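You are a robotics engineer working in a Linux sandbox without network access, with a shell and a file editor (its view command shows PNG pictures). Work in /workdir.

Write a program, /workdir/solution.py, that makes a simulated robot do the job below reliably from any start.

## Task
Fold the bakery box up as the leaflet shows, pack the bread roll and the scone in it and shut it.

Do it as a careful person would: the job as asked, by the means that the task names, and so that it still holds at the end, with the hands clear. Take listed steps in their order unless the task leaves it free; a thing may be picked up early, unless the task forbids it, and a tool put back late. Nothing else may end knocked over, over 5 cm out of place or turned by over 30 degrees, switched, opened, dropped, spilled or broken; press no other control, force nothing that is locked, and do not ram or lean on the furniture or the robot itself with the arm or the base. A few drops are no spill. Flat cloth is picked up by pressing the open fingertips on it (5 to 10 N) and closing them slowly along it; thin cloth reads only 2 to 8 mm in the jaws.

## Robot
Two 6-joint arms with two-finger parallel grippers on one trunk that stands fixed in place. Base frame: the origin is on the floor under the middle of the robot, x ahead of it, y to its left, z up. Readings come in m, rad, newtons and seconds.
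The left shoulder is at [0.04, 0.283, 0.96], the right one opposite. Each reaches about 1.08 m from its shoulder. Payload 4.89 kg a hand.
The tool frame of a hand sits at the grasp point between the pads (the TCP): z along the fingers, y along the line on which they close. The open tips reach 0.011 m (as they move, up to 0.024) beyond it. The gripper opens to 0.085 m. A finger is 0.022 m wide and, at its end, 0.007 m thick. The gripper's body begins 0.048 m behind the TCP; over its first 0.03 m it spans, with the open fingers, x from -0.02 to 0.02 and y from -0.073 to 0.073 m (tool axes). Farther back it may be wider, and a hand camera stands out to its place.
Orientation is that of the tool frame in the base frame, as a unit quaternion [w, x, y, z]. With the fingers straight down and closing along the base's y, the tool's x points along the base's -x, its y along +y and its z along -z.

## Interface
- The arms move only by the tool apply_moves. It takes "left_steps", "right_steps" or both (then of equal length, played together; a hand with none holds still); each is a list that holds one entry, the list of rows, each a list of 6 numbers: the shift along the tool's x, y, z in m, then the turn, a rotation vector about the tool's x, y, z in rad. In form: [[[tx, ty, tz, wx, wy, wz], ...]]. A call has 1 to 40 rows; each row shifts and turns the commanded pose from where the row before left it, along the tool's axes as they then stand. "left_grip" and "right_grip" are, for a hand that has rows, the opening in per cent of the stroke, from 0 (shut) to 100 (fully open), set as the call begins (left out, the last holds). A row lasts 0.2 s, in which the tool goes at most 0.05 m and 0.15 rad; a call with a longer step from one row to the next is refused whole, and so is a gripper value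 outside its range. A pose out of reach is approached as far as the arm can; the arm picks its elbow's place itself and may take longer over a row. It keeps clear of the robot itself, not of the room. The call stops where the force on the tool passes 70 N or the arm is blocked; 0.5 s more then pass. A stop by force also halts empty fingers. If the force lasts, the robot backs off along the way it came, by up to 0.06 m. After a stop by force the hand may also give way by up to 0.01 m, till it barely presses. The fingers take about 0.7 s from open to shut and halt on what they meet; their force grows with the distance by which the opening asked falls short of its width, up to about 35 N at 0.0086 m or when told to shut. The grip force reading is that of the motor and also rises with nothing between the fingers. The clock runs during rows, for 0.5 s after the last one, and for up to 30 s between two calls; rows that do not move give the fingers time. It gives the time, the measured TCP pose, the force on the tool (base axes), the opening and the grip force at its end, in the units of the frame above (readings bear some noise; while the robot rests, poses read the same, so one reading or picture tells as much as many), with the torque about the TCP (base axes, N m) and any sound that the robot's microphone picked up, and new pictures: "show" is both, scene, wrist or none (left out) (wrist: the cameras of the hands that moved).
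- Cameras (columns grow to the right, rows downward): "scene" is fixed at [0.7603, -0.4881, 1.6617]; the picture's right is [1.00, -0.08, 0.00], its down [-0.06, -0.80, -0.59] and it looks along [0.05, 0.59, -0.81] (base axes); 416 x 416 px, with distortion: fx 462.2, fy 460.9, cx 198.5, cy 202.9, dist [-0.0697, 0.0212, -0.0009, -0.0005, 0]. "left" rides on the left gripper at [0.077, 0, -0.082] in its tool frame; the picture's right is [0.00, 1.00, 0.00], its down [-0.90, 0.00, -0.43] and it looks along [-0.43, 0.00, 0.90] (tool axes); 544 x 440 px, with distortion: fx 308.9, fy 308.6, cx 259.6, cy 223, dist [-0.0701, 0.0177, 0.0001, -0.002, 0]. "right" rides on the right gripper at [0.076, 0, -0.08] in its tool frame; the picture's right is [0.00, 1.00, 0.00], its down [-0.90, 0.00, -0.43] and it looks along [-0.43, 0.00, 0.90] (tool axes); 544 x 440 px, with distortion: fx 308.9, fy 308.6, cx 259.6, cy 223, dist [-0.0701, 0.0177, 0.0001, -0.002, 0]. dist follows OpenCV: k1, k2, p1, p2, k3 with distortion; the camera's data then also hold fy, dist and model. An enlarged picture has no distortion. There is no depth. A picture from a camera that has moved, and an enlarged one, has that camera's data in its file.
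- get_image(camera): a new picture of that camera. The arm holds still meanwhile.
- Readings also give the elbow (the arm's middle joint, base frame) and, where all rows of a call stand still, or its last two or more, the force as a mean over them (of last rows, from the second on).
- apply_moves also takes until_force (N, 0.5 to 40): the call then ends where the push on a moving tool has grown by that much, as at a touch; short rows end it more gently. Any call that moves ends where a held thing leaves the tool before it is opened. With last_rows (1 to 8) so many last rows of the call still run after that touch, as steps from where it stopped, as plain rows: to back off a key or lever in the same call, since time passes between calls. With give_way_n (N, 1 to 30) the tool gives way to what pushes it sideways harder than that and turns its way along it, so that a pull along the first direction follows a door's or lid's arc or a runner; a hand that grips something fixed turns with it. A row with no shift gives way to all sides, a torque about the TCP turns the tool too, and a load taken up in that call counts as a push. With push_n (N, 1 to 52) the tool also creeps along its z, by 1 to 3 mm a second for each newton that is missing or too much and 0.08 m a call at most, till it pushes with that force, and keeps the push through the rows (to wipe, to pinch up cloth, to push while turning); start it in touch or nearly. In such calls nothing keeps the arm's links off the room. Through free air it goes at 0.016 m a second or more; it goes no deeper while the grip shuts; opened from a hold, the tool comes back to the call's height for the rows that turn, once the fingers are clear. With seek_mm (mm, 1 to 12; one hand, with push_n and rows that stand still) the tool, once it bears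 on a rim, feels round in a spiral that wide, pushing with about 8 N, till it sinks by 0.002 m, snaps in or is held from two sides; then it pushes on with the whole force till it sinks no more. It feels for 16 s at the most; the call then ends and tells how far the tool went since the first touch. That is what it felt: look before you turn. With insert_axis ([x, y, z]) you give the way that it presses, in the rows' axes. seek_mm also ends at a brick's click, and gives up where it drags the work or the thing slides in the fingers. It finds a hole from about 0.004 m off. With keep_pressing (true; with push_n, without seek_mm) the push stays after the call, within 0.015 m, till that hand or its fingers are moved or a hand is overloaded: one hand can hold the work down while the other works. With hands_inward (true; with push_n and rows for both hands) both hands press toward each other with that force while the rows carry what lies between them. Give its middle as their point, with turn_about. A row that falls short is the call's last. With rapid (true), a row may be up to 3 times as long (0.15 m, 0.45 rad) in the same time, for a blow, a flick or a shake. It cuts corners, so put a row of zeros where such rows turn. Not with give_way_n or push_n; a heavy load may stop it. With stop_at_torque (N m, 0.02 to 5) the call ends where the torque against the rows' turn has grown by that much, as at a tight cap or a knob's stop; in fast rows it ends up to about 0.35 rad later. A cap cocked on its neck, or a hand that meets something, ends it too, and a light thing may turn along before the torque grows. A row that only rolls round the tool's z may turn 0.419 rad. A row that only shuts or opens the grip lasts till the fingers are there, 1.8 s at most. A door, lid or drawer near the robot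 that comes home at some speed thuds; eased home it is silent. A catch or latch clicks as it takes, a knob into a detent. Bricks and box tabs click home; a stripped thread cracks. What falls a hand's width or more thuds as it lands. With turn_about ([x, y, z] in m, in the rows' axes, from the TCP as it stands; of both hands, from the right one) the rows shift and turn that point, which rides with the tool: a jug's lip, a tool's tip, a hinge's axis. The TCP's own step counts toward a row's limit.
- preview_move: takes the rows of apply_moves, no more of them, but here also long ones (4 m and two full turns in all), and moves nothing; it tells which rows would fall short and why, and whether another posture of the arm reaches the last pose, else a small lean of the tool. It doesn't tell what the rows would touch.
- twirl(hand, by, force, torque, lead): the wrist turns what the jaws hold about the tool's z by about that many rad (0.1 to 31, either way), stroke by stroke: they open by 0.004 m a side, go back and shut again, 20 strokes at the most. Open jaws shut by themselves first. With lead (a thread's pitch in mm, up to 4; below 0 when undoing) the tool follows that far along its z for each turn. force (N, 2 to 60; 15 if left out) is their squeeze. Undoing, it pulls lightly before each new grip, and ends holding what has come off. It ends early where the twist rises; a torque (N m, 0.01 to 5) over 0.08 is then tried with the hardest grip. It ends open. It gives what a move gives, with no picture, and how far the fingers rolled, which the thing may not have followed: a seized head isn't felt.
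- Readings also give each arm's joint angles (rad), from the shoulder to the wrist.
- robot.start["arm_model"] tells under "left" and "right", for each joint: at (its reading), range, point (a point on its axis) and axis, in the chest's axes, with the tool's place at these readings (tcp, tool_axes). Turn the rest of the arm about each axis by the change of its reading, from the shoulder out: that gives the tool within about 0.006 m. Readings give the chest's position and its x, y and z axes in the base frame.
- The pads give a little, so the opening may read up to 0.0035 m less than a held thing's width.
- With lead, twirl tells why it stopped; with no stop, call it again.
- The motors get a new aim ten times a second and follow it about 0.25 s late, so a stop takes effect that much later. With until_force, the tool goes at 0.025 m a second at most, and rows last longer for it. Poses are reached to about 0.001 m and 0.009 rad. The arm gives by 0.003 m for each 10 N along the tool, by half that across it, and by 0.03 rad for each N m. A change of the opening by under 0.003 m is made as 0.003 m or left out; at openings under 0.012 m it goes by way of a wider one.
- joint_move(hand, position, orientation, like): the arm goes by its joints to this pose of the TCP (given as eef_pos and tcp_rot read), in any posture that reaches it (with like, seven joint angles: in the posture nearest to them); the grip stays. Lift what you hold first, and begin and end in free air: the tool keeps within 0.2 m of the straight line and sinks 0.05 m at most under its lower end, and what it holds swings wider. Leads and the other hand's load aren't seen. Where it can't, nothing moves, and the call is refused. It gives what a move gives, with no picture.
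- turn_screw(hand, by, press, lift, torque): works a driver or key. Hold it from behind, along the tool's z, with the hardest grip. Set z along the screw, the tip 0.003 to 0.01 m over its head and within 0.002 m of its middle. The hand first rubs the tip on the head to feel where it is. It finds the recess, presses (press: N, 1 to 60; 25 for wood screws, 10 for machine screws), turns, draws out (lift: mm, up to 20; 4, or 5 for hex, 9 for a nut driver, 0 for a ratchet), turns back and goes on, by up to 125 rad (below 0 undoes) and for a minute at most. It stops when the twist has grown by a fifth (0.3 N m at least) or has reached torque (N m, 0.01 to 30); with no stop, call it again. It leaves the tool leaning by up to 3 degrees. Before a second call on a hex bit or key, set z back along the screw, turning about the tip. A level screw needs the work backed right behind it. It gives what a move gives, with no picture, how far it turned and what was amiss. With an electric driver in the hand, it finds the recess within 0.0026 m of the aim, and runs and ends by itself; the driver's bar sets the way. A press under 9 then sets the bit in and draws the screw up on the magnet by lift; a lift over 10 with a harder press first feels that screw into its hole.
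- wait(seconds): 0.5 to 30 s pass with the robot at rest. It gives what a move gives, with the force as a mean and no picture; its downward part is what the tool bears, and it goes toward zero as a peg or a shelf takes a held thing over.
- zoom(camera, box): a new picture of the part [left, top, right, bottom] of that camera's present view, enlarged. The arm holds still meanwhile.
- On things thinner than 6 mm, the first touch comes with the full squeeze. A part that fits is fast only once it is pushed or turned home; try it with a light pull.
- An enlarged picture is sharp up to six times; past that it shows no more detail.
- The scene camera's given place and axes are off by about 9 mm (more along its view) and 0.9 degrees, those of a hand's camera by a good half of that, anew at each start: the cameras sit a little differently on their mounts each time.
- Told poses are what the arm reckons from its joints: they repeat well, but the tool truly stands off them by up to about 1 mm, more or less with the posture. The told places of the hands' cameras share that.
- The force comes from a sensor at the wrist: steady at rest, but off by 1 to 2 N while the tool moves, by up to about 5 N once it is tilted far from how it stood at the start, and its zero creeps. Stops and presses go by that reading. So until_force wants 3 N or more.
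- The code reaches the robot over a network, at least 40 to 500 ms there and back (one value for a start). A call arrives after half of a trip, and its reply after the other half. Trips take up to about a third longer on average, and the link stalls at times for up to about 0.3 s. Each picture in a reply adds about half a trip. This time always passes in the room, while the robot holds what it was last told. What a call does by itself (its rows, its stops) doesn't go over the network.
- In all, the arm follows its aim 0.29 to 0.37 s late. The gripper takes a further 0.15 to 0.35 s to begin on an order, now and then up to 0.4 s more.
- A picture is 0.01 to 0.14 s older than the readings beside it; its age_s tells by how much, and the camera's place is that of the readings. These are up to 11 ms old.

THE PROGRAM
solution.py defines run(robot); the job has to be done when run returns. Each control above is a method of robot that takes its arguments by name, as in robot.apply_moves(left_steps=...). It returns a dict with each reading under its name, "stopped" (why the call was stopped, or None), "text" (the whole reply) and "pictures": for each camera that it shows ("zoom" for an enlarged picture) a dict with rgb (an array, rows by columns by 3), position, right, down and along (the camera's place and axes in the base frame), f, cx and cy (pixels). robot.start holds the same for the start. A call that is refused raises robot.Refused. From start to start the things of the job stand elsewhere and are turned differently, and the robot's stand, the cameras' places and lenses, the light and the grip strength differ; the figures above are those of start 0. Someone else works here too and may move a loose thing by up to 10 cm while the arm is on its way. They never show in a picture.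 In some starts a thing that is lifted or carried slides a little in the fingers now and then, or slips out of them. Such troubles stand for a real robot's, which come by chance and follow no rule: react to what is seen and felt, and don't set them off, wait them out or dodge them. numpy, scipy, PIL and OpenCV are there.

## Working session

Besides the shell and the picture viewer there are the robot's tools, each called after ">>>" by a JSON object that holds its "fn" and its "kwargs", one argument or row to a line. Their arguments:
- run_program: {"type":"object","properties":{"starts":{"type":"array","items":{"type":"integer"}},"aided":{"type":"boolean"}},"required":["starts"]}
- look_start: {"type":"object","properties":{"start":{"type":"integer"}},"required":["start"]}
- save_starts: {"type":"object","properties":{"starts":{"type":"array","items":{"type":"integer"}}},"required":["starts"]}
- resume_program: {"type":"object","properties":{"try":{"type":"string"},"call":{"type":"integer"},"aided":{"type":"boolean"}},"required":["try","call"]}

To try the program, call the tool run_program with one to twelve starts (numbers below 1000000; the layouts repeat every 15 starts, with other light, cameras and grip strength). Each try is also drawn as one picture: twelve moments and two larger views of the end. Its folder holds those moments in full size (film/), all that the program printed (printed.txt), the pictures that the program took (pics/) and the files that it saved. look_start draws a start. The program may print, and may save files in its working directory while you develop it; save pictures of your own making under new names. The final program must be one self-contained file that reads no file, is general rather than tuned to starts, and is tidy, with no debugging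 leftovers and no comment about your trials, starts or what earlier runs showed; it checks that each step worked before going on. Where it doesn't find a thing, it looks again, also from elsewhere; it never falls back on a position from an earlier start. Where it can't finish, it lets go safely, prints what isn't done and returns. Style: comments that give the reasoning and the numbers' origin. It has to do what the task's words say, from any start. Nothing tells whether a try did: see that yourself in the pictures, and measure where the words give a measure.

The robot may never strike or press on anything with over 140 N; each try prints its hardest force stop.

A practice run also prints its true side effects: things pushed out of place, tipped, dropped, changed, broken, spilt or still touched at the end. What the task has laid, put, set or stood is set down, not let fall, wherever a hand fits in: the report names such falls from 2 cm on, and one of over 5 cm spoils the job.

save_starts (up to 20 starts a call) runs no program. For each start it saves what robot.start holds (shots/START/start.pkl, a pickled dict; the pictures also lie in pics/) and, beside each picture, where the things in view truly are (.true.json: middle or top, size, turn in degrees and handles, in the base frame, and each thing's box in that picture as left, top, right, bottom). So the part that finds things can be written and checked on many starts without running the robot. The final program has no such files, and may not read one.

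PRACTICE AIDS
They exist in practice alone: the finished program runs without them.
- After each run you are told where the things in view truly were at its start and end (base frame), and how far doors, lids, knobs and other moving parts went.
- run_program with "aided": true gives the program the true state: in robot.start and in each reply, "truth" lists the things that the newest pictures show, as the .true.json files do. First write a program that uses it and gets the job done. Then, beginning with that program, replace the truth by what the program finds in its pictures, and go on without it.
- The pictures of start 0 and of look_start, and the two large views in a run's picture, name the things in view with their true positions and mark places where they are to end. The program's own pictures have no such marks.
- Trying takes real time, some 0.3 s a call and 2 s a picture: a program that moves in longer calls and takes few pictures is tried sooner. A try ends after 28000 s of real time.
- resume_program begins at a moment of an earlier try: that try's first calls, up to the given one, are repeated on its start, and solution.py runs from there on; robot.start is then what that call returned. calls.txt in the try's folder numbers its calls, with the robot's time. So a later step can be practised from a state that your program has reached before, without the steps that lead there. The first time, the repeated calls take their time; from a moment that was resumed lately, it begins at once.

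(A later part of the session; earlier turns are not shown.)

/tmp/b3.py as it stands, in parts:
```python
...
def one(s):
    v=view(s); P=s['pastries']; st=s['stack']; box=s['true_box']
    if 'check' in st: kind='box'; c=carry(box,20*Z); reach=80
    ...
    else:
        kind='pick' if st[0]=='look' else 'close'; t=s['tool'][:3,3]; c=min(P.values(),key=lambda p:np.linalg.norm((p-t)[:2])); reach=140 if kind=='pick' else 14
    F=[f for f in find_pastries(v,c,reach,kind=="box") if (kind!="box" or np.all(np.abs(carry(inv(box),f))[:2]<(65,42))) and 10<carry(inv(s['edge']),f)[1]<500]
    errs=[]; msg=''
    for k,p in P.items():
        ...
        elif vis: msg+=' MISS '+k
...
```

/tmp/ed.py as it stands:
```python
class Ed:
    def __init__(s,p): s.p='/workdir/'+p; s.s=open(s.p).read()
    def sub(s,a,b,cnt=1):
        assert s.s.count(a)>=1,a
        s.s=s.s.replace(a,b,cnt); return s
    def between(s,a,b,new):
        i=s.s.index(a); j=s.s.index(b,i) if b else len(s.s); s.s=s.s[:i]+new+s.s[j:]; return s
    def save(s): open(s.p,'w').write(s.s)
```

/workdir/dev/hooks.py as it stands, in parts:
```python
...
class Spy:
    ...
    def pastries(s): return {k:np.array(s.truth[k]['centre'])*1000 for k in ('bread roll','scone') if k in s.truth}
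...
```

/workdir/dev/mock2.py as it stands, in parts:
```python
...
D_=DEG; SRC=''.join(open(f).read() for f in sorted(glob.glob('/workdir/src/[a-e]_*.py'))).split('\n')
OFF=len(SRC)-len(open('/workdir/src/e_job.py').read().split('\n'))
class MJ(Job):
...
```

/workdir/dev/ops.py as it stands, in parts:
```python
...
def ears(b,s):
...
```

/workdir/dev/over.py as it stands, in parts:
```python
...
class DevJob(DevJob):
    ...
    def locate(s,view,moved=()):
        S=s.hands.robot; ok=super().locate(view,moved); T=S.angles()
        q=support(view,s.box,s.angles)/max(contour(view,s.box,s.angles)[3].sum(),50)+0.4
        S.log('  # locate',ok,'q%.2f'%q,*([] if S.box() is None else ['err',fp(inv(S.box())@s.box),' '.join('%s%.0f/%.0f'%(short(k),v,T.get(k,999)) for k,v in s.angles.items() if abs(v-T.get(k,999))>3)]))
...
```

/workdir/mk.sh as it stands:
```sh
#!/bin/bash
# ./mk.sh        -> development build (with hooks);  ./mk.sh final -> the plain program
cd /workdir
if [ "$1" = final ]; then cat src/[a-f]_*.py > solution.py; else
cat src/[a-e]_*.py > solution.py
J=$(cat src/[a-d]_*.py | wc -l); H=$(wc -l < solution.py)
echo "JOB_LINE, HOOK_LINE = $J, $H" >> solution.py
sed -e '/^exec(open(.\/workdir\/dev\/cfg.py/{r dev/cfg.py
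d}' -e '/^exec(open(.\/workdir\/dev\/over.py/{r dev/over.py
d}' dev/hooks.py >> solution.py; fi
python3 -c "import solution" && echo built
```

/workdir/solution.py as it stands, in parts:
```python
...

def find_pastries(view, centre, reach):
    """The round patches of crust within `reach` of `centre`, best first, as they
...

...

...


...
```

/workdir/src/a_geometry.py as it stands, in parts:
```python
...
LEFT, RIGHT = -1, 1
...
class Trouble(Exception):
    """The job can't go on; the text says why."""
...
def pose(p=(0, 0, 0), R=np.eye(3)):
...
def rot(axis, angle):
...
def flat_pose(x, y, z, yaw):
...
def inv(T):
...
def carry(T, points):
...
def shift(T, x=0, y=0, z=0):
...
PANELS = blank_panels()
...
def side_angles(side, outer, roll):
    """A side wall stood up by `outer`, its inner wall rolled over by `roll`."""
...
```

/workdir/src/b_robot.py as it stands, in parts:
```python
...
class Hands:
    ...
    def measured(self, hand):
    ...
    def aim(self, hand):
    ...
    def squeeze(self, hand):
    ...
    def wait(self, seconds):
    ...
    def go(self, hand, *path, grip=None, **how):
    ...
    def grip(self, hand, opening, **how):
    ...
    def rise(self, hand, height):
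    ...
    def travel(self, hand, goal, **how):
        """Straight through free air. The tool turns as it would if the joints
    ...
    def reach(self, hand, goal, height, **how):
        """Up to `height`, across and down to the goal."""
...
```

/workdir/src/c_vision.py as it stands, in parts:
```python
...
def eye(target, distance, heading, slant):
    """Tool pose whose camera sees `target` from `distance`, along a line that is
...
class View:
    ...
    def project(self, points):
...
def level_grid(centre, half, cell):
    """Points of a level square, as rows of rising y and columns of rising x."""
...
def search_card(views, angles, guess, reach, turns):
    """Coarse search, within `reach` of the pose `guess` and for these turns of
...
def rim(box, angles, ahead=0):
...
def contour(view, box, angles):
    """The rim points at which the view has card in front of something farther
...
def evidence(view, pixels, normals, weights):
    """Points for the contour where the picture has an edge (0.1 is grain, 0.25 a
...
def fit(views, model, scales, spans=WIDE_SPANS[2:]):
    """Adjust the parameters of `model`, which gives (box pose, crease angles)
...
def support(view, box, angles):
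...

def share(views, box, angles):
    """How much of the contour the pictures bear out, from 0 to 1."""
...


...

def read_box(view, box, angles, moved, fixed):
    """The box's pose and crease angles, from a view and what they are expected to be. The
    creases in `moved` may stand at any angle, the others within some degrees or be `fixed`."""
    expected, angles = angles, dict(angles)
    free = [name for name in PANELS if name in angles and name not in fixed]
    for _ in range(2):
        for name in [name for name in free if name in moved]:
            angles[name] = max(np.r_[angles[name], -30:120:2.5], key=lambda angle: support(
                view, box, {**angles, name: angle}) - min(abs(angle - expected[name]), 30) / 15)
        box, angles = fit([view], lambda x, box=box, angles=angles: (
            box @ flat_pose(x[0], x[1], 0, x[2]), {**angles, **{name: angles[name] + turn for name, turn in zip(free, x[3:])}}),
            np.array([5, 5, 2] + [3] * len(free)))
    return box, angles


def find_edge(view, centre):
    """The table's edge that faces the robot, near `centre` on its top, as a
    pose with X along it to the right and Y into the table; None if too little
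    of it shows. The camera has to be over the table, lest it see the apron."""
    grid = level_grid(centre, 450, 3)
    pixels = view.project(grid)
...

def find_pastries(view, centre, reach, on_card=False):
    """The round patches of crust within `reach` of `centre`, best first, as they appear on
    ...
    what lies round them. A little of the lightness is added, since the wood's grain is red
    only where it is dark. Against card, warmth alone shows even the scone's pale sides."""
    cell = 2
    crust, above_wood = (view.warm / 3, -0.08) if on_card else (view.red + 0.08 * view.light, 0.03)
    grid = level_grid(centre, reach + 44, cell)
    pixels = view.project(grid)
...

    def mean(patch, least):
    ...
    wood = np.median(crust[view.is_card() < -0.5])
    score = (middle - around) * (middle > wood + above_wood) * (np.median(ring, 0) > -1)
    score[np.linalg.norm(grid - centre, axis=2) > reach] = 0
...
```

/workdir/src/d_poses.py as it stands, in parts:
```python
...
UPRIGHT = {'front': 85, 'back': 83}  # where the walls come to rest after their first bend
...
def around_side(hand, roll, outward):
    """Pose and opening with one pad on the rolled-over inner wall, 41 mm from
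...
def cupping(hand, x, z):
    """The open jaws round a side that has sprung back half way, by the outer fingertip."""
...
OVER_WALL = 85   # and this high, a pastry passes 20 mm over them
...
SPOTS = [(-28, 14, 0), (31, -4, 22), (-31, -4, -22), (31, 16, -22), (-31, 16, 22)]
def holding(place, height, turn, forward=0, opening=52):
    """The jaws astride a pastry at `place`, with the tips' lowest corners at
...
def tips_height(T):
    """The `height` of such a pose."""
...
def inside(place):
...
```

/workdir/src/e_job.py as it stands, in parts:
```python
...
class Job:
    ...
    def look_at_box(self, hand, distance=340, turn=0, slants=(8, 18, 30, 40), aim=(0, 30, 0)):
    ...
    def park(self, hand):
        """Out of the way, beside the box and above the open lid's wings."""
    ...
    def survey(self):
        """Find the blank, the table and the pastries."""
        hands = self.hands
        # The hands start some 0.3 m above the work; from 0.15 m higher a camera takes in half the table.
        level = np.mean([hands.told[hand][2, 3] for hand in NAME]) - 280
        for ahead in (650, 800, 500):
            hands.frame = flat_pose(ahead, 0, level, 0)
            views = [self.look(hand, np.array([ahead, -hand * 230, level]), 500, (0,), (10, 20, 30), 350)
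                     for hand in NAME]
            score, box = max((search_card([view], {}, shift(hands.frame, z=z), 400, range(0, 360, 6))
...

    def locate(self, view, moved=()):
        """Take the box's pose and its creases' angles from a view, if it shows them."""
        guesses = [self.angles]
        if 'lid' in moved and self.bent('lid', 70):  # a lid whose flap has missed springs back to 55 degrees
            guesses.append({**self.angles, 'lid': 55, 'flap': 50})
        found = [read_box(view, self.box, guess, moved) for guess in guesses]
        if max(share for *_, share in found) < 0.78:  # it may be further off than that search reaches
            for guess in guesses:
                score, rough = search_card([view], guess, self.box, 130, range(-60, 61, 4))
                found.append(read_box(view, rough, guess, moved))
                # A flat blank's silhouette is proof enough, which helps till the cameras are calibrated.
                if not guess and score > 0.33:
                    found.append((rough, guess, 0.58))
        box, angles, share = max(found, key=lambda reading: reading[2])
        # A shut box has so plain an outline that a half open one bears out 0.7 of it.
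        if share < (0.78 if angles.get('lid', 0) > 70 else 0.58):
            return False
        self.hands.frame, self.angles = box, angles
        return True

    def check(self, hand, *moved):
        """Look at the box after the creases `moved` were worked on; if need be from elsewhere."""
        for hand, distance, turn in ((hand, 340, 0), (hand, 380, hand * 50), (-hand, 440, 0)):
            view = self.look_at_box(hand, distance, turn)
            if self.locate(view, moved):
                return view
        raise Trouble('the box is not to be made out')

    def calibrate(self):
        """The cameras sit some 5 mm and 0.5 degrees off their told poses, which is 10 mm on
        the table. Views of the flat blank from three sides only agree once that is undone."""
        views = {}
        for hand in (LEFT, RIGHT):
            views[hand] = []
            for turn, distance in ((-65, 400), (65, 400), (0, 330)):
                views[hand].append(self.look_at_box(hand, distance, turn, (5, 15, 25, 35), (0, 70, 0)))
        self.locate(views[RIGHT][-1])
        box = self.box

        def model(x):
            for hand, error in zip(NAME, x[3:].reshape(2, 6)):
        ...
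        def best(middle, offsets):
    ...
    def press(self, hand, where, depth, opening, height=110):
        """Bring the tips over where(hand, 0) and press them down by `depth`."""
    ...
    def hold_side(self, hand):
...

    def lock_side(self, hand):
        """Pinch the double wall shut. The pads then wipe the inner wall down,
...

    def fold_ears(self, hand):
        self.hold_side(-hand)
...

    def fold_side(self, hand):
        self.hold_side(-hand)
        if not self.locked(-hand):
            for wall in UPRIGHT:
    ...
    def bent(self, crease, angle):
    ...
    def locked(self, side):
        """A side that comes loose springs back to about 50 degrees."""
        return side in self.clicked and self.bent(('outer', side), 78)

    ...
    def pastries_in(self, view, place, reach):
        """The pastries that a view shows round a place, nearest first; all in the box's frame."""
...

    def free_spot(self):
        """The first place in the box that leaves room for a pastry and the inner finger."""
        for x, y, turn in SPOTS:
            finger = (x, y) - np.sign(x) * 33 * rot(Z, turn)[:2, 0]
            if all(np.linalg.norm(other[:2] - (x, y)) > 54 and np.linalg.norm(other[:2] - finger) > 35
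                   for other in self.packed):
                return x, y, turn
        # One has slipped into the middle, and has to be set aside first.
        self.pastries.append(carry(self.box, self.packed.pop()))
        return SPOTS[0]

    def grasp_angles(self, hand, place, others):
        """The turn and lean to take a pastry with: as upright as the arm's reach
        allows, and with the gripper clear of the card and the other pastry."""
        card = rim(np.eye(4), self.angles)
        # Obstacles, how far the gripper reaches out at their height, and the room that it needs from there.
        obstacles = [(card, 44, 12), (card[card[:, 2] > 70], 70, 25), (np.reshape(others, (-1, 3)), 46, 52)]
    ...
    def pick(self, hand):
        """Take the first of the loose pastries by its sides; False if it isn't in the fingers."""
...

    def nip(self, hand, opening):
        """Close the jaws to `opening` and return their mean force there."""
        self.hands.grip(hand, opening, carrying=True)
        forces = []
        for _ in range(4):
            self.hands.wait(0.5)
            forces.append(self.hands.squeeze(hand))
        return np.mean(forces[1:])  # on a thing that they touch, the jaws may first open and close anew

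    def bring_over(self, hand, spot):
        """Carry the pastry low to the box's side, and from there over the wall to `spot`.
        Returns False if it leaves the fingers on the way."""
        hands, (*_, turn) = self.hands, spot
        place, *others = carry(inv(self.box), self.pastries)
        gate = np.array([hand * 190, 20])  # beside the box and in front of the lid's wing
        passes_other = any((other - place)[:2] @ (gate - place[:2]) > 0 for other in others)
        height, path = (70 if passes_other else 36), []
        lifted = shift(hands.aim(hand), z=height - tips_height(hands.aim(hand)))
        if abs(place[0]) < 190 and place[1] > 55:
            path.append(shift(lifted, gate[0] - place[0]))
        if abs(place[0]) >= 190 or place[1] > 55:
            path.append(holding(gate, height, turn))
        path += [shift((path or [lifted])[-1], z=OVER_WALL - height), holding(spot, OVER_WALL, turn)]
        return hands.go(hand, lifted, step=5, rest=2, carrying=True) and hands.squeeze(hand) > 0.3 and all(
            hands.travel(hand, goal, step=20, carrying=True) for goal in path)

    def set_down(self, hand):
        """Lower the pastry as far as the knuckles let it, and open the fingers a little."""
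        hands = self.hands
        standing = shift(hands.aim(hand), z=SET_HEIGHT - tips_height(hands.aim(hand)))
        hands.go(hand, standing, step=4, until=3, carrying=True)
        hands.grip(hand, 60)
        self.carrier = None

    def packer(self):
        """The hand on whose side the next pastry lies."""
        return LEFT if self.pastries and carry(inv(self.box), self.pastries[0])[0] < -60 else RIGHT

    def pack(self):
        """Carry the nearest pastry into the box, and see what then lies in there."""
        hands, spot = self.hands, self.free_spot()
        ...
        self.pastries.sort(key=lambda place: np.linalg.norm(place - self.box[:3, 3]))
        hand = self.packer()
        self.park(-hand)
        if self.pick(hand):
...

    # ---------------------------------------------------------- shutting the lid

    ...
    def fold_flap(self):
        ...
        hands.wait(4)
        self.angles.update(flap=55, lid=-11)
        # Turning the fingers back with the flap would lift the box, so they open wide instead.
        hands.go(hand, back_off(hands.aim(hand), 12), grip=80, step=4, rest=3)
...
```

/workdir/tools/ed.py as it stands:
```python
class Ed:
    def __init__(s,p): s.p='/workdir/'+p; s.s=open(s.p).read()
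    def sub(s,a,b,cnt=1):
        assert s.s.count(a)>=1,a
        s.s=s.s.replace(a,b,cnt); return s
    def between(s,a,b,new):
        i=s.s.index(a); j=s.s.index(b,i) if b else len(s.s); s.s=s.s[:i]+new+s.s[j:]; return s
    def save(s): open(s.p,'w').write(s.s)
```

```bash
cd /workdir && python3 - <<'E'
import sys; sys.path.insert(0,'tools')
from ed import Ed
e=Ed('src/c_vision.py')
e.sub('def find_pastries(view, centre, reach, on_card=False):','def find_pastries(view, centre, reach):')
e.sub('''    only where it is dark. Against card, warmth alone shows even the scone's pale sides."""
    cell = 2
    crust, above_wood = (view.warm / 3, -0.08) if on_card else (view.red + 0.08 * view.light, 0.03)
''','''    only where it is dark."""
    cell, crust = 2, view.red + 0.08 * view.light
''')
e.sub('(middle > wood + above_wood)','(middle > wood + 0.03)')
e.between('def share(views','def read_box(','''def borne_out(view, box, angles):
    """The share of the contour that the picture bears out."""
    return support(view, box, angles) / max(contour(view, box, angles)[3].sum(), 50) + 0.4


def likely_poses(view, box, angles):
    """Starts for a fit: `box` itself, and the three poses within 30 mm and 9 degrees that suit
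    the picture best. One start is too few, for a wall's top, its foot and the table's edge
    run side by side and are easily taken for each other."""
    index, _, normals, weights = contour(view, box, angles)
    if len(index) < 20:
        return [box]
    points, moves = rim(np.eye(4), angles)[index], level_grid(0, 30, 3).reshape(-1, 3)
    turned = [box @ pose(R=rot(Z, turn)) for turn in np.arange(-9, 9.1, 1.5)]
    scores = np.array([evidence(view, view.project(carry(T, points) + moves[:, None]), normals, weights)
                       for T in turned])
    poses = [box]
    for _ in range(3):
        turn, move = np.unravel_index(scores.argmax(), scores.shape)
        poses.append(shift(turned[turn], *moves[move]))
        scores[:, np.linalg.norm(moves - moves[move], axis=1) < 5] = -np.inf
    return poses


''')
e.between('def read_box(','def find_edge(','''def read_box(view, box, angles, moved, fixed):
    """The box's pose and crease angles, from a view and what they are expected to be, and the
    share of the contour that is then borne out. The creases in `moved` may stand at any angle,
    those in `fixed` at no other, and the rest within some degrees."""
    expected, angles = angles, dict(angles)
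    free = [name for name in PANELS if name in angles and name not in fixed]

    def model(x):
        return box @ flat_pose(x[0], x[1], 0, x[2]), {**angles, **{
            name: angles[name] + turn for name, turn in zip(free, x[3:])}}

    for _ in range(2):
        for name in [name for name in free if name in moved]:
            angles[name] = max(np.r_[angles[name], -30:120:2.5], key=lambda angle: support(
                view, box, {**angles, name: angle}) - min(abs(angle - expected[name]), 30) / 15)
        box, angles = fit([view], model, np.array([5, 5, 2] + [3] * len(free)))
    return box, angles, borne_out(view, box, angles)


''').save()

e=Ed('src/e_job.py')
e.between('    def locate(self','    def calibrate(self','''    def locate(self, view, moved=()):
        """Take the box's pose and its creases' angles from a view, if it shows them."""
        square = [name for side in self.clicked for name in ('front', 'back', ('front ear', side), ('back ear', side),
                                                             ('top', side), ('inner', side))]
        guesses = [{**self.angles, **dict.fromkeys(square, 89.5)}]
        if 'lid' in moved and self.bent('lid', 70):  # a lid whose flap has missed springs back to 55 degrees
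            guesses.append({**guesses[0], 'lid': 55, 'flap': 50})

        def readings(box, guess):
            return [read_box(view, start, guess, moved, square) for start in likely_poses(view, box, guess)]

        found = [reading for guess in guesses for reading in readings(self.box, guess)]
        if max(share for *_, share in found) < 0.78:  # it may be further off than that search reaches
            for guess in guesses:
                score, rough = search_card([view], guess, self.box, 130, range(-60, 61, 4))
                found += readings(rough, guess)
                # A flat blank's silhouette is proof enough, which helps till the cameras are calibrated.
                if not guess and score > 0.33:
                    found.append((rough, guess, 0.58))
        box, angles, share = max(found, key=lambda reading: reading[2])
        # A shut box has so plain an outline that a half open one bears out 0.7 of it.
        if share < (0.78 if angles.get('lid', 0) > 70 else 0.58):
            return False
        self.hands.frame, self.angles = box, angles
        return True

    def check(self, hand, *moved):
        """Look at the box after the creases `moved` were worked on. Where it isn't made out,
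        or one of them seems to have failed, a view from elsewhere decides."""
        expected = self.angles
        view = self.look_at_box(hand)
        if self.locate(view, moved) and all(abs(self.angles[name] - expected[name]) < 15
                                            for name in moved if name in expected):
            return view
        self.angles = expected
        for hand, distance, turn in ((hand, 380, hand * 40), (-hand, 440, 0)):
            view = self.look_at_box(hand, distance, turn, (25, 35, 15))
            if self.locate(view, moved):
                return view
        raise Trouble('the box is not to be made out')

''')
e.between('    def lock_side(self','    def fold_ears(self','''    def pinch(self, hand, roll, outward, lift=0):
        around, opening = around_side(hand, roll, outward)
        self.hands.go(hand, shift(around, z=lift), grip=opening, step=4, turn=3, rest=3)

    def close_side(self, hand):
        """Pinch the double wall shut; True if it closes to its full 6.3 mm. From 163 degrees on
        the tab scrapes over the floor, and a pad that dragged the wall down would wedge it.
        So the inner pad rises meanwhile, and where the tab stalls it lets go and begins anew."""
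        for roll, outward in ((135, 20), (145, 12), (155, 4)):
            self.pinch(hand, roll, outward)
        for _ in range(4):
            self.pinch(hand, 161, 0)
            self.pinch(hand, 174, 6, 3)
            self.pinch(hand, 180, 0, 3)
            self.hands.grip(hand, 3)
            if self.hands.opening(hand) < 8:
                return True
        return False

    def lock_side(self, hand):
        """Close the double wall and press its top down on the ears. Friction alone would
        keep it up for a while, so only the click tells that the tab is in its slot."""
        hands, clicks = self.hands, self.hands.clicks
        closed = self.close_side(hand)
        if closed and hands.clicks == clicks:  # the pads wipe the inner wall down
            hands.go(hand, shift(around_side(hand, 180, 0)[0], z=-8), grip=7, step=2, rest=2)
            hands.grip(hand, 3)
        hands.grip(hand, 30)
        hands.rise(hand, 105)
        if closed and hands.clicks == clicks:
            self.press(hand, on_top, 5, 0, 0)
            hands.rise(hand, 105)
        if hands.clicks > clicks:
            self.clicked.add(hand)
        # A side that is left loose springs back half way.
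        self.angles.update(side_angles(hand, 90, 180) if closed else side_angles(hand, 52, 110))

''')
e.sub('''    def fold_side(self, hand):
        self.hold_side(-hand)''','''    def fold_side(self, hand):
        self.clicked.discard(hand)
        self.hold_side(-hand)''')
e.sub('''        hands = self.hands
        hands.reach(hand, cupping(hand, 165, 40), 120, grip=85)
        hands.go(hand, cupping(hand, 135, 16), cupping(hand, 100, 18), cupping(hand, 83, 22), step=8, rest=1)
        for roll, outward in ((75, 40), (95, 38), (110, 33), (122, 25)):
            around, opening = around_side(hand, roll, outward)
            hands.go(hand, around, grip=opening, step=4, turn=3, rest=3)
''','''        self.hands.reach(hand, cupping(hand, 165, 40), 120, grip=85)
        self.hands.go(hand, cupping(hand, 135, 16), cupping(hand, 100, 18), cupping(hand, 83, 22), step=8, rest=1)
        for roll, outward in ((75, 40), (95, 38), (110, 33), (122, 25)):
            self.pinch(hand, roll, outward)
''')
e.sub('''        """A side that comes loose springs back to about 50 degrees."""
''','')
e.between('    def free_spot(self','    def grasp_angles(','''    def free_spot(self):
        """The first place in the box that leaves room for a pastry and the inner finger."""
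        def shortfall(spot):
            x, y, turn = spot
            finger = (x, y) - np.sign(x) * 33 * rot(Z, turn)[:2, 0]
            return max([0] + [need - np.linalg.norm(other[:2] - point)
                              for other in self.packed for point, need in (((x, y), 54), (finger, 35))])

        spot = min(SPOTS, key=shortfall)
        if shortfall(spot) < 5:  # the other pastry slides aside by so much
            return spot
        # It has slipped into the middle, and has to be moved first.
        self.pastries.append(carry(self.box, self.packed.pop()))
        return SPOTS[0]

''')
e.between('    def nip(self','    def set_down(self','''    def nip(self, hand, opening):
        """Close the jaws to `opening` and return their force there."""
        self.hands.grip(hand, opening, carrying=True)
        return self.steady_squeeze(hand)

    def steady_squeeze(self, hand):
        forces = []
        for _ in range(4):
            self.hands.wait(0.5)
            forces.append(self.hands.squeeze(hand))
        return np.mean(forces[1:])  # on a thing that they touch, the jaws may first open and close anew

    def convey(self, hand, goal, step):
        """Move with a pastry; False if it leaves the fingers. The robot also stops when it only
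        slides a little, but then the jaws still press with 0.5 N or more, and empty ones with 0.1."""
        for _ in range(4):
            if self.hands.travel(hand, goal, step=step, carrying=True):
                return True
            if self.steady_squeeze(hand) < 0.3:
                break
        return False

    def bring_over(self, hand, spot):
        """Carry the pastry low to the box's side, and from there over the wall to `spot`.
        Returns False if it leaves the fingers on the way."""
        hands, (*_, turn) = self.hands, spot
        place, *others = carry(inv(self.box), self.pastries)
        gate = np.array([hand * 190, 20])  # beside the box and in front of the lid's wing
        passes_other = any((other - place)[:2] @ (gate - place[:2]) > 0 for other in others)
        height, path = (70 if passes_other else 36), []
        lifted = shift(hands.aim(hand), z=height - tips_height(hands.aim(hand)))
        if abs(place[0]) < 190 and place[1] > 55:
            path.append(shift(lifted, gate[0] - place[0]))
        if abs(place[0]) >= 190 or place[1] > 55:
            path.append(holding(gate, height, turn))
        path += [shift((path or [lifted])[-1], z=OVER_WALL - height), holding(spot, OVER_WALL, turn)]
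        return (self.convey(hand, lifted, 5) and self.steady_squeeze(hand) > 0.25
                and all(self.convey(hand, goal, 20) for goal in path))

''')
e.between('        hand = self.packer()\n','    # ---------------------------------------------------------- shutting','''        hand, fallen = self.packer(), False
        self.park(-hand)
        self.park(hand)  # the straight way from over the box would meet the lid
        if self.pick(hand):
            self.carrier = hand
            fallen = not self.bring_over(hand, spot)
            self.set_down(hand)  # even jaws that feel empty only open once they are down
            self.pastries = self.pastries[1:] + [np.r_[hands.measured(hand)[:2, 3], self.box[2, 3] + 22]]
        hands.go(hand, shift(hands.aim(hand), z=max(0, 90 - tips_height(hands.aim(hand)))), step=15)
        seen = list(filter(inside, self.pastries_in(self.check(hand), 20 * Z, 80)))[:2]
        # One that has fallen into the box is taken up again and set down properly.
        astray = [place for place in seen if fallen and all(np.linalg.norm(place - other) > 30 for other in self.packed)]
        self.packed = [place for place in seen if not any(place is other for other in astray)]
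        outside = [place for place in self.pastries if not inside(carry(inv(self.box), place))]
        self.pastries = ([carry(self.box, place) for place in astray] + outside)[:2 - len(self.packed)]

''')
e.sub("        self.angles.update(flap=55, lid=-11)\n        # Turning","        self.angles.update(flap=58, lid=-8)\n        # Turning")
e.save()
e=Ed('dev/over.py')
e.sub("q=support(view,s.box,s.angles)/max(contour(view,s.box,s.angles)[3].sum(),50)+0.4","q=borne_out(view,s.box,s.angles)").save()
E
sed -i 's/,kind=="box")/)/' /tmp/b3.py
cat > dev/cfg.py <<'E'
LAST=7
def sprung(J,S):
    J.hands.rise(RIGHT,105); J.hands.rise(LEFT,110); J.hands.wait(3); J.angles.update(side_angles(RIGHT,52,110)); J.check(RIGHT,*UPRIGHT,*side_angles(RIGHT,0,0))
RESUMES={520:('050/130',None),560:('050/130',sprung)}
E
grep -E "^(212|232) " runs/050_start130/calls.txt; ./mk.sh
```

```text
212 509.6 s get_image
232 559.5 s apply_moves
built
```

```bash
cd /workdir && python3 - <<'E'
import sys; sys.path.insert(0,'tools')
from ed import Ed
e=Ed('src/e_job.py')
e.between("        expected = self.angles\n        view = self.look_at_box(hand)","    def calibrate(self",'''        expected, view = self.angles, self.look_at_box(hand)
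        located = self.locate(view, moved)
        if located and all(abs(self.angles[name] - expected[name]) < 15 for name in moved if name in expected):
            return view
        first, self.angles = self.angles, expected
        for hand, distance, turn in ((hand, 380, hand * 40), (-hand, 440, 0)):
            other = self.look_at_box(hand, distance, turn, (25, 35, 15))
            if self.locate(other, moved):
                return other
        if not located:
            raise Trouble('the box is not to be made out')
        self.angles = first
        return view

''').save()
E
./mk.sh
```

```text
built
```

>>> {"fn": "resume_program", "kwargs": {
  "try": "runs/050_start130",
  "call": 212,
  "aided": true
}}

```text
start 130: the program ran to its end; ended at 571 s after 28 calls; force stops 0; side effects: none; picture: runs/051_start130/film.png
truly, at the start (base frame, m): bakery box middle [0.539, 0.015, 0.741], turned -83.0 degrees; bread roll middle [0.648, -0.312, 0.768], turned 1.0 degrees; bakery box inside top [0.543, 0.016, 0.742], turned -83.0 degrees; scone middle [0.744, -0.31, 0.768], turned 1.0 degrees; bakery box left wall top middle [0.524, 0.152, 0.741], turned to -0.0 degrees (shut 90.0, open 0.0); bakery box left outer wall middle [0.527, 0.123, 0.741], turned to -0.0 degrees (shut 90.0, open 0.0); bakery box left inner wall middle [0.52, 0.18, 0.741], turned to -0.0 degrees (shut 90.0, open 0.0); bakery box left back ear middle [0.604, 0.124, 0.741], turned to 0.0 degrees (shut 90.0, open 0.0); bakery box left front ear middle [0.452, 0.107, 0.741], turned to -0.0 degrees (shut 90.0, open 0.0); bakery box back wall middle [0.617, 0.024, 0.741], turned to -0.0 degrees (shut 90.0, open 0.0); bakery box left lid wing middle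 [0.684, 0.125, 0.741], turned to 0.0 degrees (shut 90.0, open 0.0); bakery box right inner wall middle [0.558, -0.149, 0.741], turned to -0.0 degrees (shut 90.0, open 0.0); bakery box front wall middle [0.462, 0.007, 0.741], turned to 0.0 degrees (shut 90.0, open 0.0); cooling board middle [0.696, -0.311, 0.745], turned -89.0 degrees; bakery box lid middle [0.693, 0.033, 0.741], turned to -0.0 degrees (shut 90.0, open 0.0); bakery box right wall top middle [0.555, -0.121, 0.741], turned to -0.0 degrees (shut 90.0, open 0.0)
truly, at the end (base frame, m): bakery box middle [0.422, -0.003, 0.741], turned -88.0 degrees; bread roll middle [0.648, -0.312, 0.768], turned 1.0 degrees; bakery box inside top [0.426, -0.003, 0.742], turned -88.0 degrees; scone middle [0.744, -0.31, 0.768], turned 1.0 degrees; bakery box tuck flap middle [0.511, 0.0, 0.913], turned to 0.0 degrees (shut 90.0, open 0.0); bakery box lid middle [0.489, -0.001, 0.843], turned to -16.7 degrees (shut 90.0, open 0.0); bakery box right lid wing middle [0.493, -0.093, 0.844], turned to 0.0 degrees (shut 90.0, open 0.0); bakery box left lid wing middle [0.486, 0.092, 0.844], turned to 1.3 degrees (shut 90.0, open 0.0); bakery box right wall top middle [0.425, -0.082, 0.795], turned to 88.5 degrees (shut 90.0, open 0.0); bakery box left wall top middle [0.42, 0.076, 0.795], turned to 88.4 degrees (shut 90.0, open 0.0); bakery box back wall middle [0.474, -0.001, 0.768], turned to 89.2 degrees (shut 90.0, open 0.0); bakery box right back ear middle [0.454, -0.081, 0.767], turned to 89.4 degrees (shut 90.0, open 0.0); bakery box right inner wall middle [0.425, -0.079, 0.769], turned to 90.7 degrees (shut 90.0, open 0.0); bakery box left inner wall middle [0.42, 0.073, 0.769], turned to 90.8 degrees (shut 90.0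, open 0.0); bakery box right outer wall middle [0.425, -0.084, 0.768], turned to 89.5 degrees (shut 90.0, open 0.0); bakery box left outer wall middle [0.42, 0.078, 0.768], turned to 89.5 degrees (shut 90.0, open 0.0)
truly, parts that move: bakery box left wall top turns from 90 (shut) to 0 (open) degrees: -0 at the start, -0.1 to 100.6 on the way, 88.4 at the end; bakery box left outer wall turns from 90 (shut) to 0 (open) degrees: -0 at the start, -0 to 90.4 on the way, 89.5 at the end; bakery box left inner wall turns from 90 (shut) to 0 (open) degrees: -0 at the start, -0.3 to 92.1 on the way, 90.8 at the end; bakery box left back ear turns from 90 (shut) to 0 (open) degrees: 0 at the start, -18.9 to 148 on the way, 89.4 at the end; bakery box left front ear turns from 90 (shut) to 0 (open) degrees: -0 at the start, -18.2 to 157 on the way, 89.4 at the end; bakery box back wall turns from 90 (shut) to 0 (open) degrees: -0 at the start, -0.5 to 145.9 on the way, 89.2 at the end; bakery box left lid wing turns from 90 (shut) to 0 (open) degrees: 0 at the start, 0 to 1.7 on the way, 1.3 at the end; bakery box right inner wall turns from 90 (shut) to 0 (open) degrees: -0 at the start, -0.1 to 105.2 on the way, 90.7 at the end
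resumed True
STOPPED t=571 B89 F89 lid-17
```

>>> {"fn": "resume_program", "kwargs": {
  "try": "runs/050_start130",
  "call": 232,
  "aided": true
}}

```text
start 130: the program ran to its end; ended at 986 s after 89 calls; force stops 0; side effects: none; picture: runs/052_start130/film.png
truly, at the start (base frame, m): bakery box middle [0.539, 0.015, 0.741], turned -83.0 degrees; bread roll middle [0.648, -0.312, 0.768], turned 1.0 degrees; bakery box inside top [0.543, 0.016, 0.742], turned -83.0 degrees; scone middle [0.744, -0.31, 0.768], turned 1.0 degrees; bakery box left wall top middle [0.524, 0.152, 0.741], turned to -0.0 degrees (shut 90.0, open 0.0); bakery box left outer wall middle [0.527, 0.123, 0.741], turned to -0.0 degrees (shut 90.0, open 0.0); bakery box left inner wall middle [0.52, 0.18, 0.741], turned to -0.0 degrees (shut 90.0, open 0.0); bakery box left back ear middle [0.604, 0.124, 0.741], turned to 0.0 degrees (shut 90.0, open 0.0); bakery box left front ear middle [0.452, 0.107, 0.741], turned to -0.0 degrees (shut 90.0, open 0.0); bakery box back wall middle [0.617, 0.024, 0.741], turned to -0.0 degrees (shut 90.0, open 0.0); bakery box left lid wing middle [0.684, 0.125, 0.741], turned to 0.0 degrees (shut 90.0, open 0.0); bakery box right inner wall middle [0.558, -0.149, 0.741], turned to -0.0 degrees (shut 90.0, open 0.0); bakery box front wall middle [0.462, 0.007, 0.741], turned to 0.0 degrees (shut 90.0, open 0.0); cooling board middle [0.696, -0.311, 0.745], turned -89.0 degrees; bakery box lid middle [0.693, 0.033, 0.741], turned to -0.0 degrees (shut 90.0, open 0.0); bakery box right wall top middle [0.555, -0.121, 0.741], turned to -0.0 degrees (shut 90.0, open 0.0)
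truly, at the end (base frame, m): bakery box middle [0.439, -0.076, 0.816], turned -85.0 degrees; bread roll middle [0.648, -0.312, 0.768], turned 1.0 degrees; bakery box inside top [0.442, -0.075, 0.816], turned -85.0 degrees; scone middle [0.744, -0.31, 0.768], turned 1.0 degrees; bakery box right inner wall middle [0.438, -0.067, 0.948], turned to 65.2 degrees (shut 90.0, open 0.0); bakery box right wall top middle [0.44, -0.094, 0.947], turned to 16.6 degrees (shut 90.0, open 0.0); bakery box right front ear middle [0.41, -0.083, 0.898], turned to 90.2 degrees (shut 90.0, open 0.0); bakery box right lid wing middle [0.499, -0.007, 0.939], turned to 0.0 degrees (shut 90.0, open 0.0); bakery box right outer wall middle [0.441, -0.1, 0.918], turned to 31.5 degrees (shut 90.0, open 0.0); bakery box right back ear middle [0.468, -0.078, 0.9], turned to 86.5 degrees (shut 90.0, open 0.0); bakery box front wall middle [0.385, -0.056, 0.826], turned to 89.4 degrees (shut 90.0, open 0.0); bakery box lid middle [0.496, 0.024, 0.852], turned to -16.5 degrees (shut 90.0, open 0.0); bakery box tuck flap middle [0.512, 0.092, 0.878], turned to 0.0 degrees (shut 90.0, open 0.0); bakery box back wall middle [0.487, -0.046, 0.826], turned to 89.3 degrees (shut 90.0, open 0.0); bakery box left wall top middle [0.431, 0.002, 0.762], turned to 88.9 degrees (shut 90.0, open 0.0); bakery box left inner wall middle [0.434, -0.023, 0.755], turned to 90.3 degrees (shut 90.0, open 0.0)
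truly, parts that move: bakery box left wall top turns from 90 (shut) to 0 (open) degrees: -0 at the start, -0 to 89.2 on the way, 88.9 at the end; bakery box left outer wall turns from 90 (shut) to 0 (open) degrees: -0 at the start, -0 to 90.4 on the way, 89.5 at the end; bakery box left inner wall turns from 90 (shut) to 0 (open) degrees: -0 at the start, -0 to 91.3 on the way, 90.3 at the end; bakery box left back ear turns from 90 (shut) to 0 (open) degrees: 0 at the start, 0 to 0 on the way, 0 at the end; bakery box left front ear turns from 90 (shut) to 0 (open) degrees: -0 at the start, -0 to 90 on the way, 89.4 at the end; bakery box back wall turns from 90 (shut) to 0 (open) degrees: -0 at the start, -0 to 89.3 on the way, 89.3 at the end; bakery box left lid wing turns from 90 (shut) to 0 (open) degrees: 0 at the start, 0 to 1.3 on the way, 1 at the end; bakery box right inner wall turns from 90 (shut) to 0 (open) degrees: -0 at the start, -0.1 to 112.7 on the way, 65.2 at the end
resumed False
Trouble at "lock the right side wall": the box is not to be made out
look: lock the right side wall call 273 B90 F90 lid-18 ri55 ro52 rt55 | true B89 F89 lid-16 rbe86 ri65 ro32 rt17
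Trouble at "lock the right side wall": the box is not to be made out
look: lock the right side wall call 286 B90 F90 lid-18 ri55 ro52 rt55 | true B89 F89 lid-16 rbe86 ri65 ro32 rt17
Trouble at "lock the right side wall": the box is not to be made out
LEFT lock the right side wall t=986 B89 F89 lid-16 rbe86 ri65 ro32 rt17
```

```bash
cd /workdir && python3 tools/tr.py 051/130 222 240 | cut -c1-150; echo; python3 tools/tr.py 052/130 0 266 | cut -c1-170
```

```text
222  fold_side:477>raise_side:413 R[64 -0 27] F0,-1,2 | rbe. ri14 ro. rt104    
223  close_side:432>pinch:425 R[65 -1 22] w38.7/0.8 | ri29    
224  close_side:432>pinch:425 R[67 -1 20] w31.2/0.7 | ri40    
225  close_side:432>pinch:425 R[70 -1 18] w24.4/0.2 | ri53    
226  close_side:434>pinch:425 R[71 -0 18] F-3,-1,3 w21.1/0.9 | ri57    
227  close_side:435>pinch:425 R[75 -0 18] F-7,0,2 w14.3/5.8 | ri78 rt. (-0.6 0.4 y0.1)   
228  close_side:436>pinch:425 | ri84 rt85 (0.4 1.3 y0.1)   
229  lock_side:446>close_side:437 R[79 -0 19] F-1,-1,5 w6.4/6.5 | ri105 rt75 (-0.6 1.4 y0.1)   
230  fold_side:478>lock_side:448 R[79 -0 6] | ri. rt.    
231  fold_side:478>lock_side:449 R[79 -1 6] | B89 F89   !!click 
232  fold_side:478>lock_side:450 R[78 -0 6] w29.9/0.1 |     
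233  fold_side:478>lock_side:451 R[79 -1 81] |     
234  attempt:792>fold_side:479 L[-79 5 87] w29.9/0.1 |  (-0.6 0.4 y0.1)   
  # locate True q0.89 err (0.6 -0.8 -0.1 y0.3)

213   L[-77 6 1] F1,-2,18 w32.3/3.0 R[78 -1 82] w29.7/0.0 | B88 F88 lid-17 rt81 (0.0 0.0 y0.0) 648 -312 768; 744 -310 768;  
214   L[-79 5 80] w29.9/0.1 | rbe87 ri51 ro52 rt60    
215 wait  |     
  # locate True q0.91 err (0.3 -0.2 -0.1 y-0.2) ri57/51
===== 7 lock the right side wall
222  press:316>park:55 R[340 8 239] |  (-0.3 0.2 y0.2)   
223  hold_side:365>press:317 L[-78 6 86] w29.7/0.0 |     
224  hold_side:365>press:317 L[-78 6 23] |     
225  hold_side:365>press:318 L[-76 7 2] F3,-3,23 w31.9/3.3 |     
226  fold_side:475>catch_side:418 R[132 0 112] F0,-1,2 |     
227  fold_side:475>catch_side:418 R[132 -0 67] F0,-1,2 |     
228  fold_side:475>catch_side:419 R[51 -0 49] | rbe. ro82    
229  catch_side:421>pinch:425 L[-77 7 1] F-2,-2,22 R[61 0 51] w57.6/0.2 | ro76 (-6.3 0.3 y0.2)   
230  catch_side:421>pinch:425 R[59 -0 37] | ro71    
231  catch_side:421>pinch:425 L[-78 7 2] F-2,-2,22 w30.8/0.1 R[60 -0 34] F-2,-2,11 w54.8/4.0 | ri80 ro70 rt36 (-5.3 0.3 y0.2)   STOP let go
232  catch_side:421>pinch:425 L[-78 7 2] F-1,0,5 R[60 0 33] |     STOP let go
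233  catch_side:421>pinch:425 L[-77 7 1] F-1,-3,24 w33.2/3.9 R[60 0 33] F-3,-2,8 |     
234  catch_side:421>pinch:425 L[-77 7 2] F-2,0,5 w30.8/0.3 R[59 1 32] w52.8/14.4 | ri103 ro72 rt13 (-4.3 0.3 y-0.8)   STOP let go
235  catch_side:421>pinch:425 L[-77 7 1] F0,-2,24 w33.2/4.0 R[59 1 31] F-8,-2,9 | ri104 ro73 rt12 (-4.3 0.3 y0.2)   
236  close_side:432>pinch:425 R[61 1 29] F-13,-1,15 | ri108 rt8 (-3.3 0.2 y0.2)   
237  close_side:432>pinch:425 R[64 1 26] F-9,1,8 | F89 ri113 ro74 rt3 (-1.3 0.2 y0.2)   
238  close_side:432>pinch:425 L[-76 7 1] F3,-2,24 R[68 1 22] F-8,0,1 w53.2/19.8 | ri111 rt5 (-0.3 0.2 y-0.8)   
239  close_side:434>pinch:425 | B89 ri108 rt8    
240  close_side:435>pinch:425 R[75 1 22] F-8,0,2 | ri107 ro70 rt9 (3.7 0.0 y-0.8)   
241  close_side:436>pinch:425 R[77 0 21] F-6,0,0 | ri104 rt12 (4.7 -0.0 y-0.8)t1   
242  lock_side:446>close_side:437 | ri103    
243  close_side:434>pinch:425 R[72 1 20] F0,2,0 | ri107 ro76 rt5 (4.7 -0.0 y-0.8)   
244  close_side:435>pinch:425 R[76 0 21] F-3,2,0 | ri110 ro67 rt6 (3.7 0.0 y-0.8)   
245  close_side:436>pinch:425 R[78 -0 20] F-2,1,0 | rbe96 rfe96 ri100 rt15 (3.7 0.0 y-0.8)t1   
246  lock_side:446>close_side:437 | rbe97 rfe97 ro68 rt16 (3.7 0.0 y-0.8)   
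247  close_side:434>pinch:425 R[73 -0 20] F0,2,0 | rbe. rfe. ri103 ro74 rt9    
248  close_side:435>pinch:425 R[77 0 20] | ri107 ro65 (2.7 0.1 y-0.8)   
249  close_side:436>pinch:425 R[79 0 21] F-2,-1,0 | rbe98 rfe100 ri99 ro66 rt17 (2.7 0.1 y-0.8)t1   
250  lock_side:446>close_side:437 |     
251  close_side:434>pinch:425 R[73 0 20] F1,2,0 | rbe. rfe. ri102 ro73 rt10 (2.7 0.1 y-0.8)   
252  close_side:435>pinch:425 R[77 0 20] F0,2,0 | ri106 ro64 (1.7 0.1 y-0.8)   
253  close_side:436>pinch:425 | rbe100 rfe102 ri98 ro65 rt18 (1.7 0.1 y-0.8)t1   
254  lock_side:446>close_side:437 |     
255  fold_side:478>lock_side:450 R[78 1 21] F-3,0,0 |     
256  fold_side:478>lock_side:451 L[-76 7 1] F0,0,20 w39.2/8.7 R[79 -0 82] F-4,1,-6 | rbe86 rfe. ri96 ro32 rt28 (0.7 0.1 y-0.8)t23   
257  attempt:792>fold_side:479 L[-78 6 69] w29.9/0.0 | ro40 rt22 (5.7 -0.0 y-0.8)t23   STOP let go
258  attempt:792>fold_side:479 L[-78 5 87] R[79 0 84] | rt21 (6.7 -0.1 y-0.8)t23   
259  look_at_box:45>park:55 L[-79 5 197] | ri95    
261  look_at_box:47>look:40 R[79 -1 200] | ro11 rt-4 (86.8 -0.6 y-0.8)t78   
262  look_at_box:47>look:40 R[-0 42 232] w85.1/0.0 | lid-16 ri65 ro32 rt17 (72.2 14.8 y3.2)t69   
  # locate False q0.18 err (-73.0 -10.8 -0.1 y-3.2) ri55/65 rt55/17 ro52/32
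```

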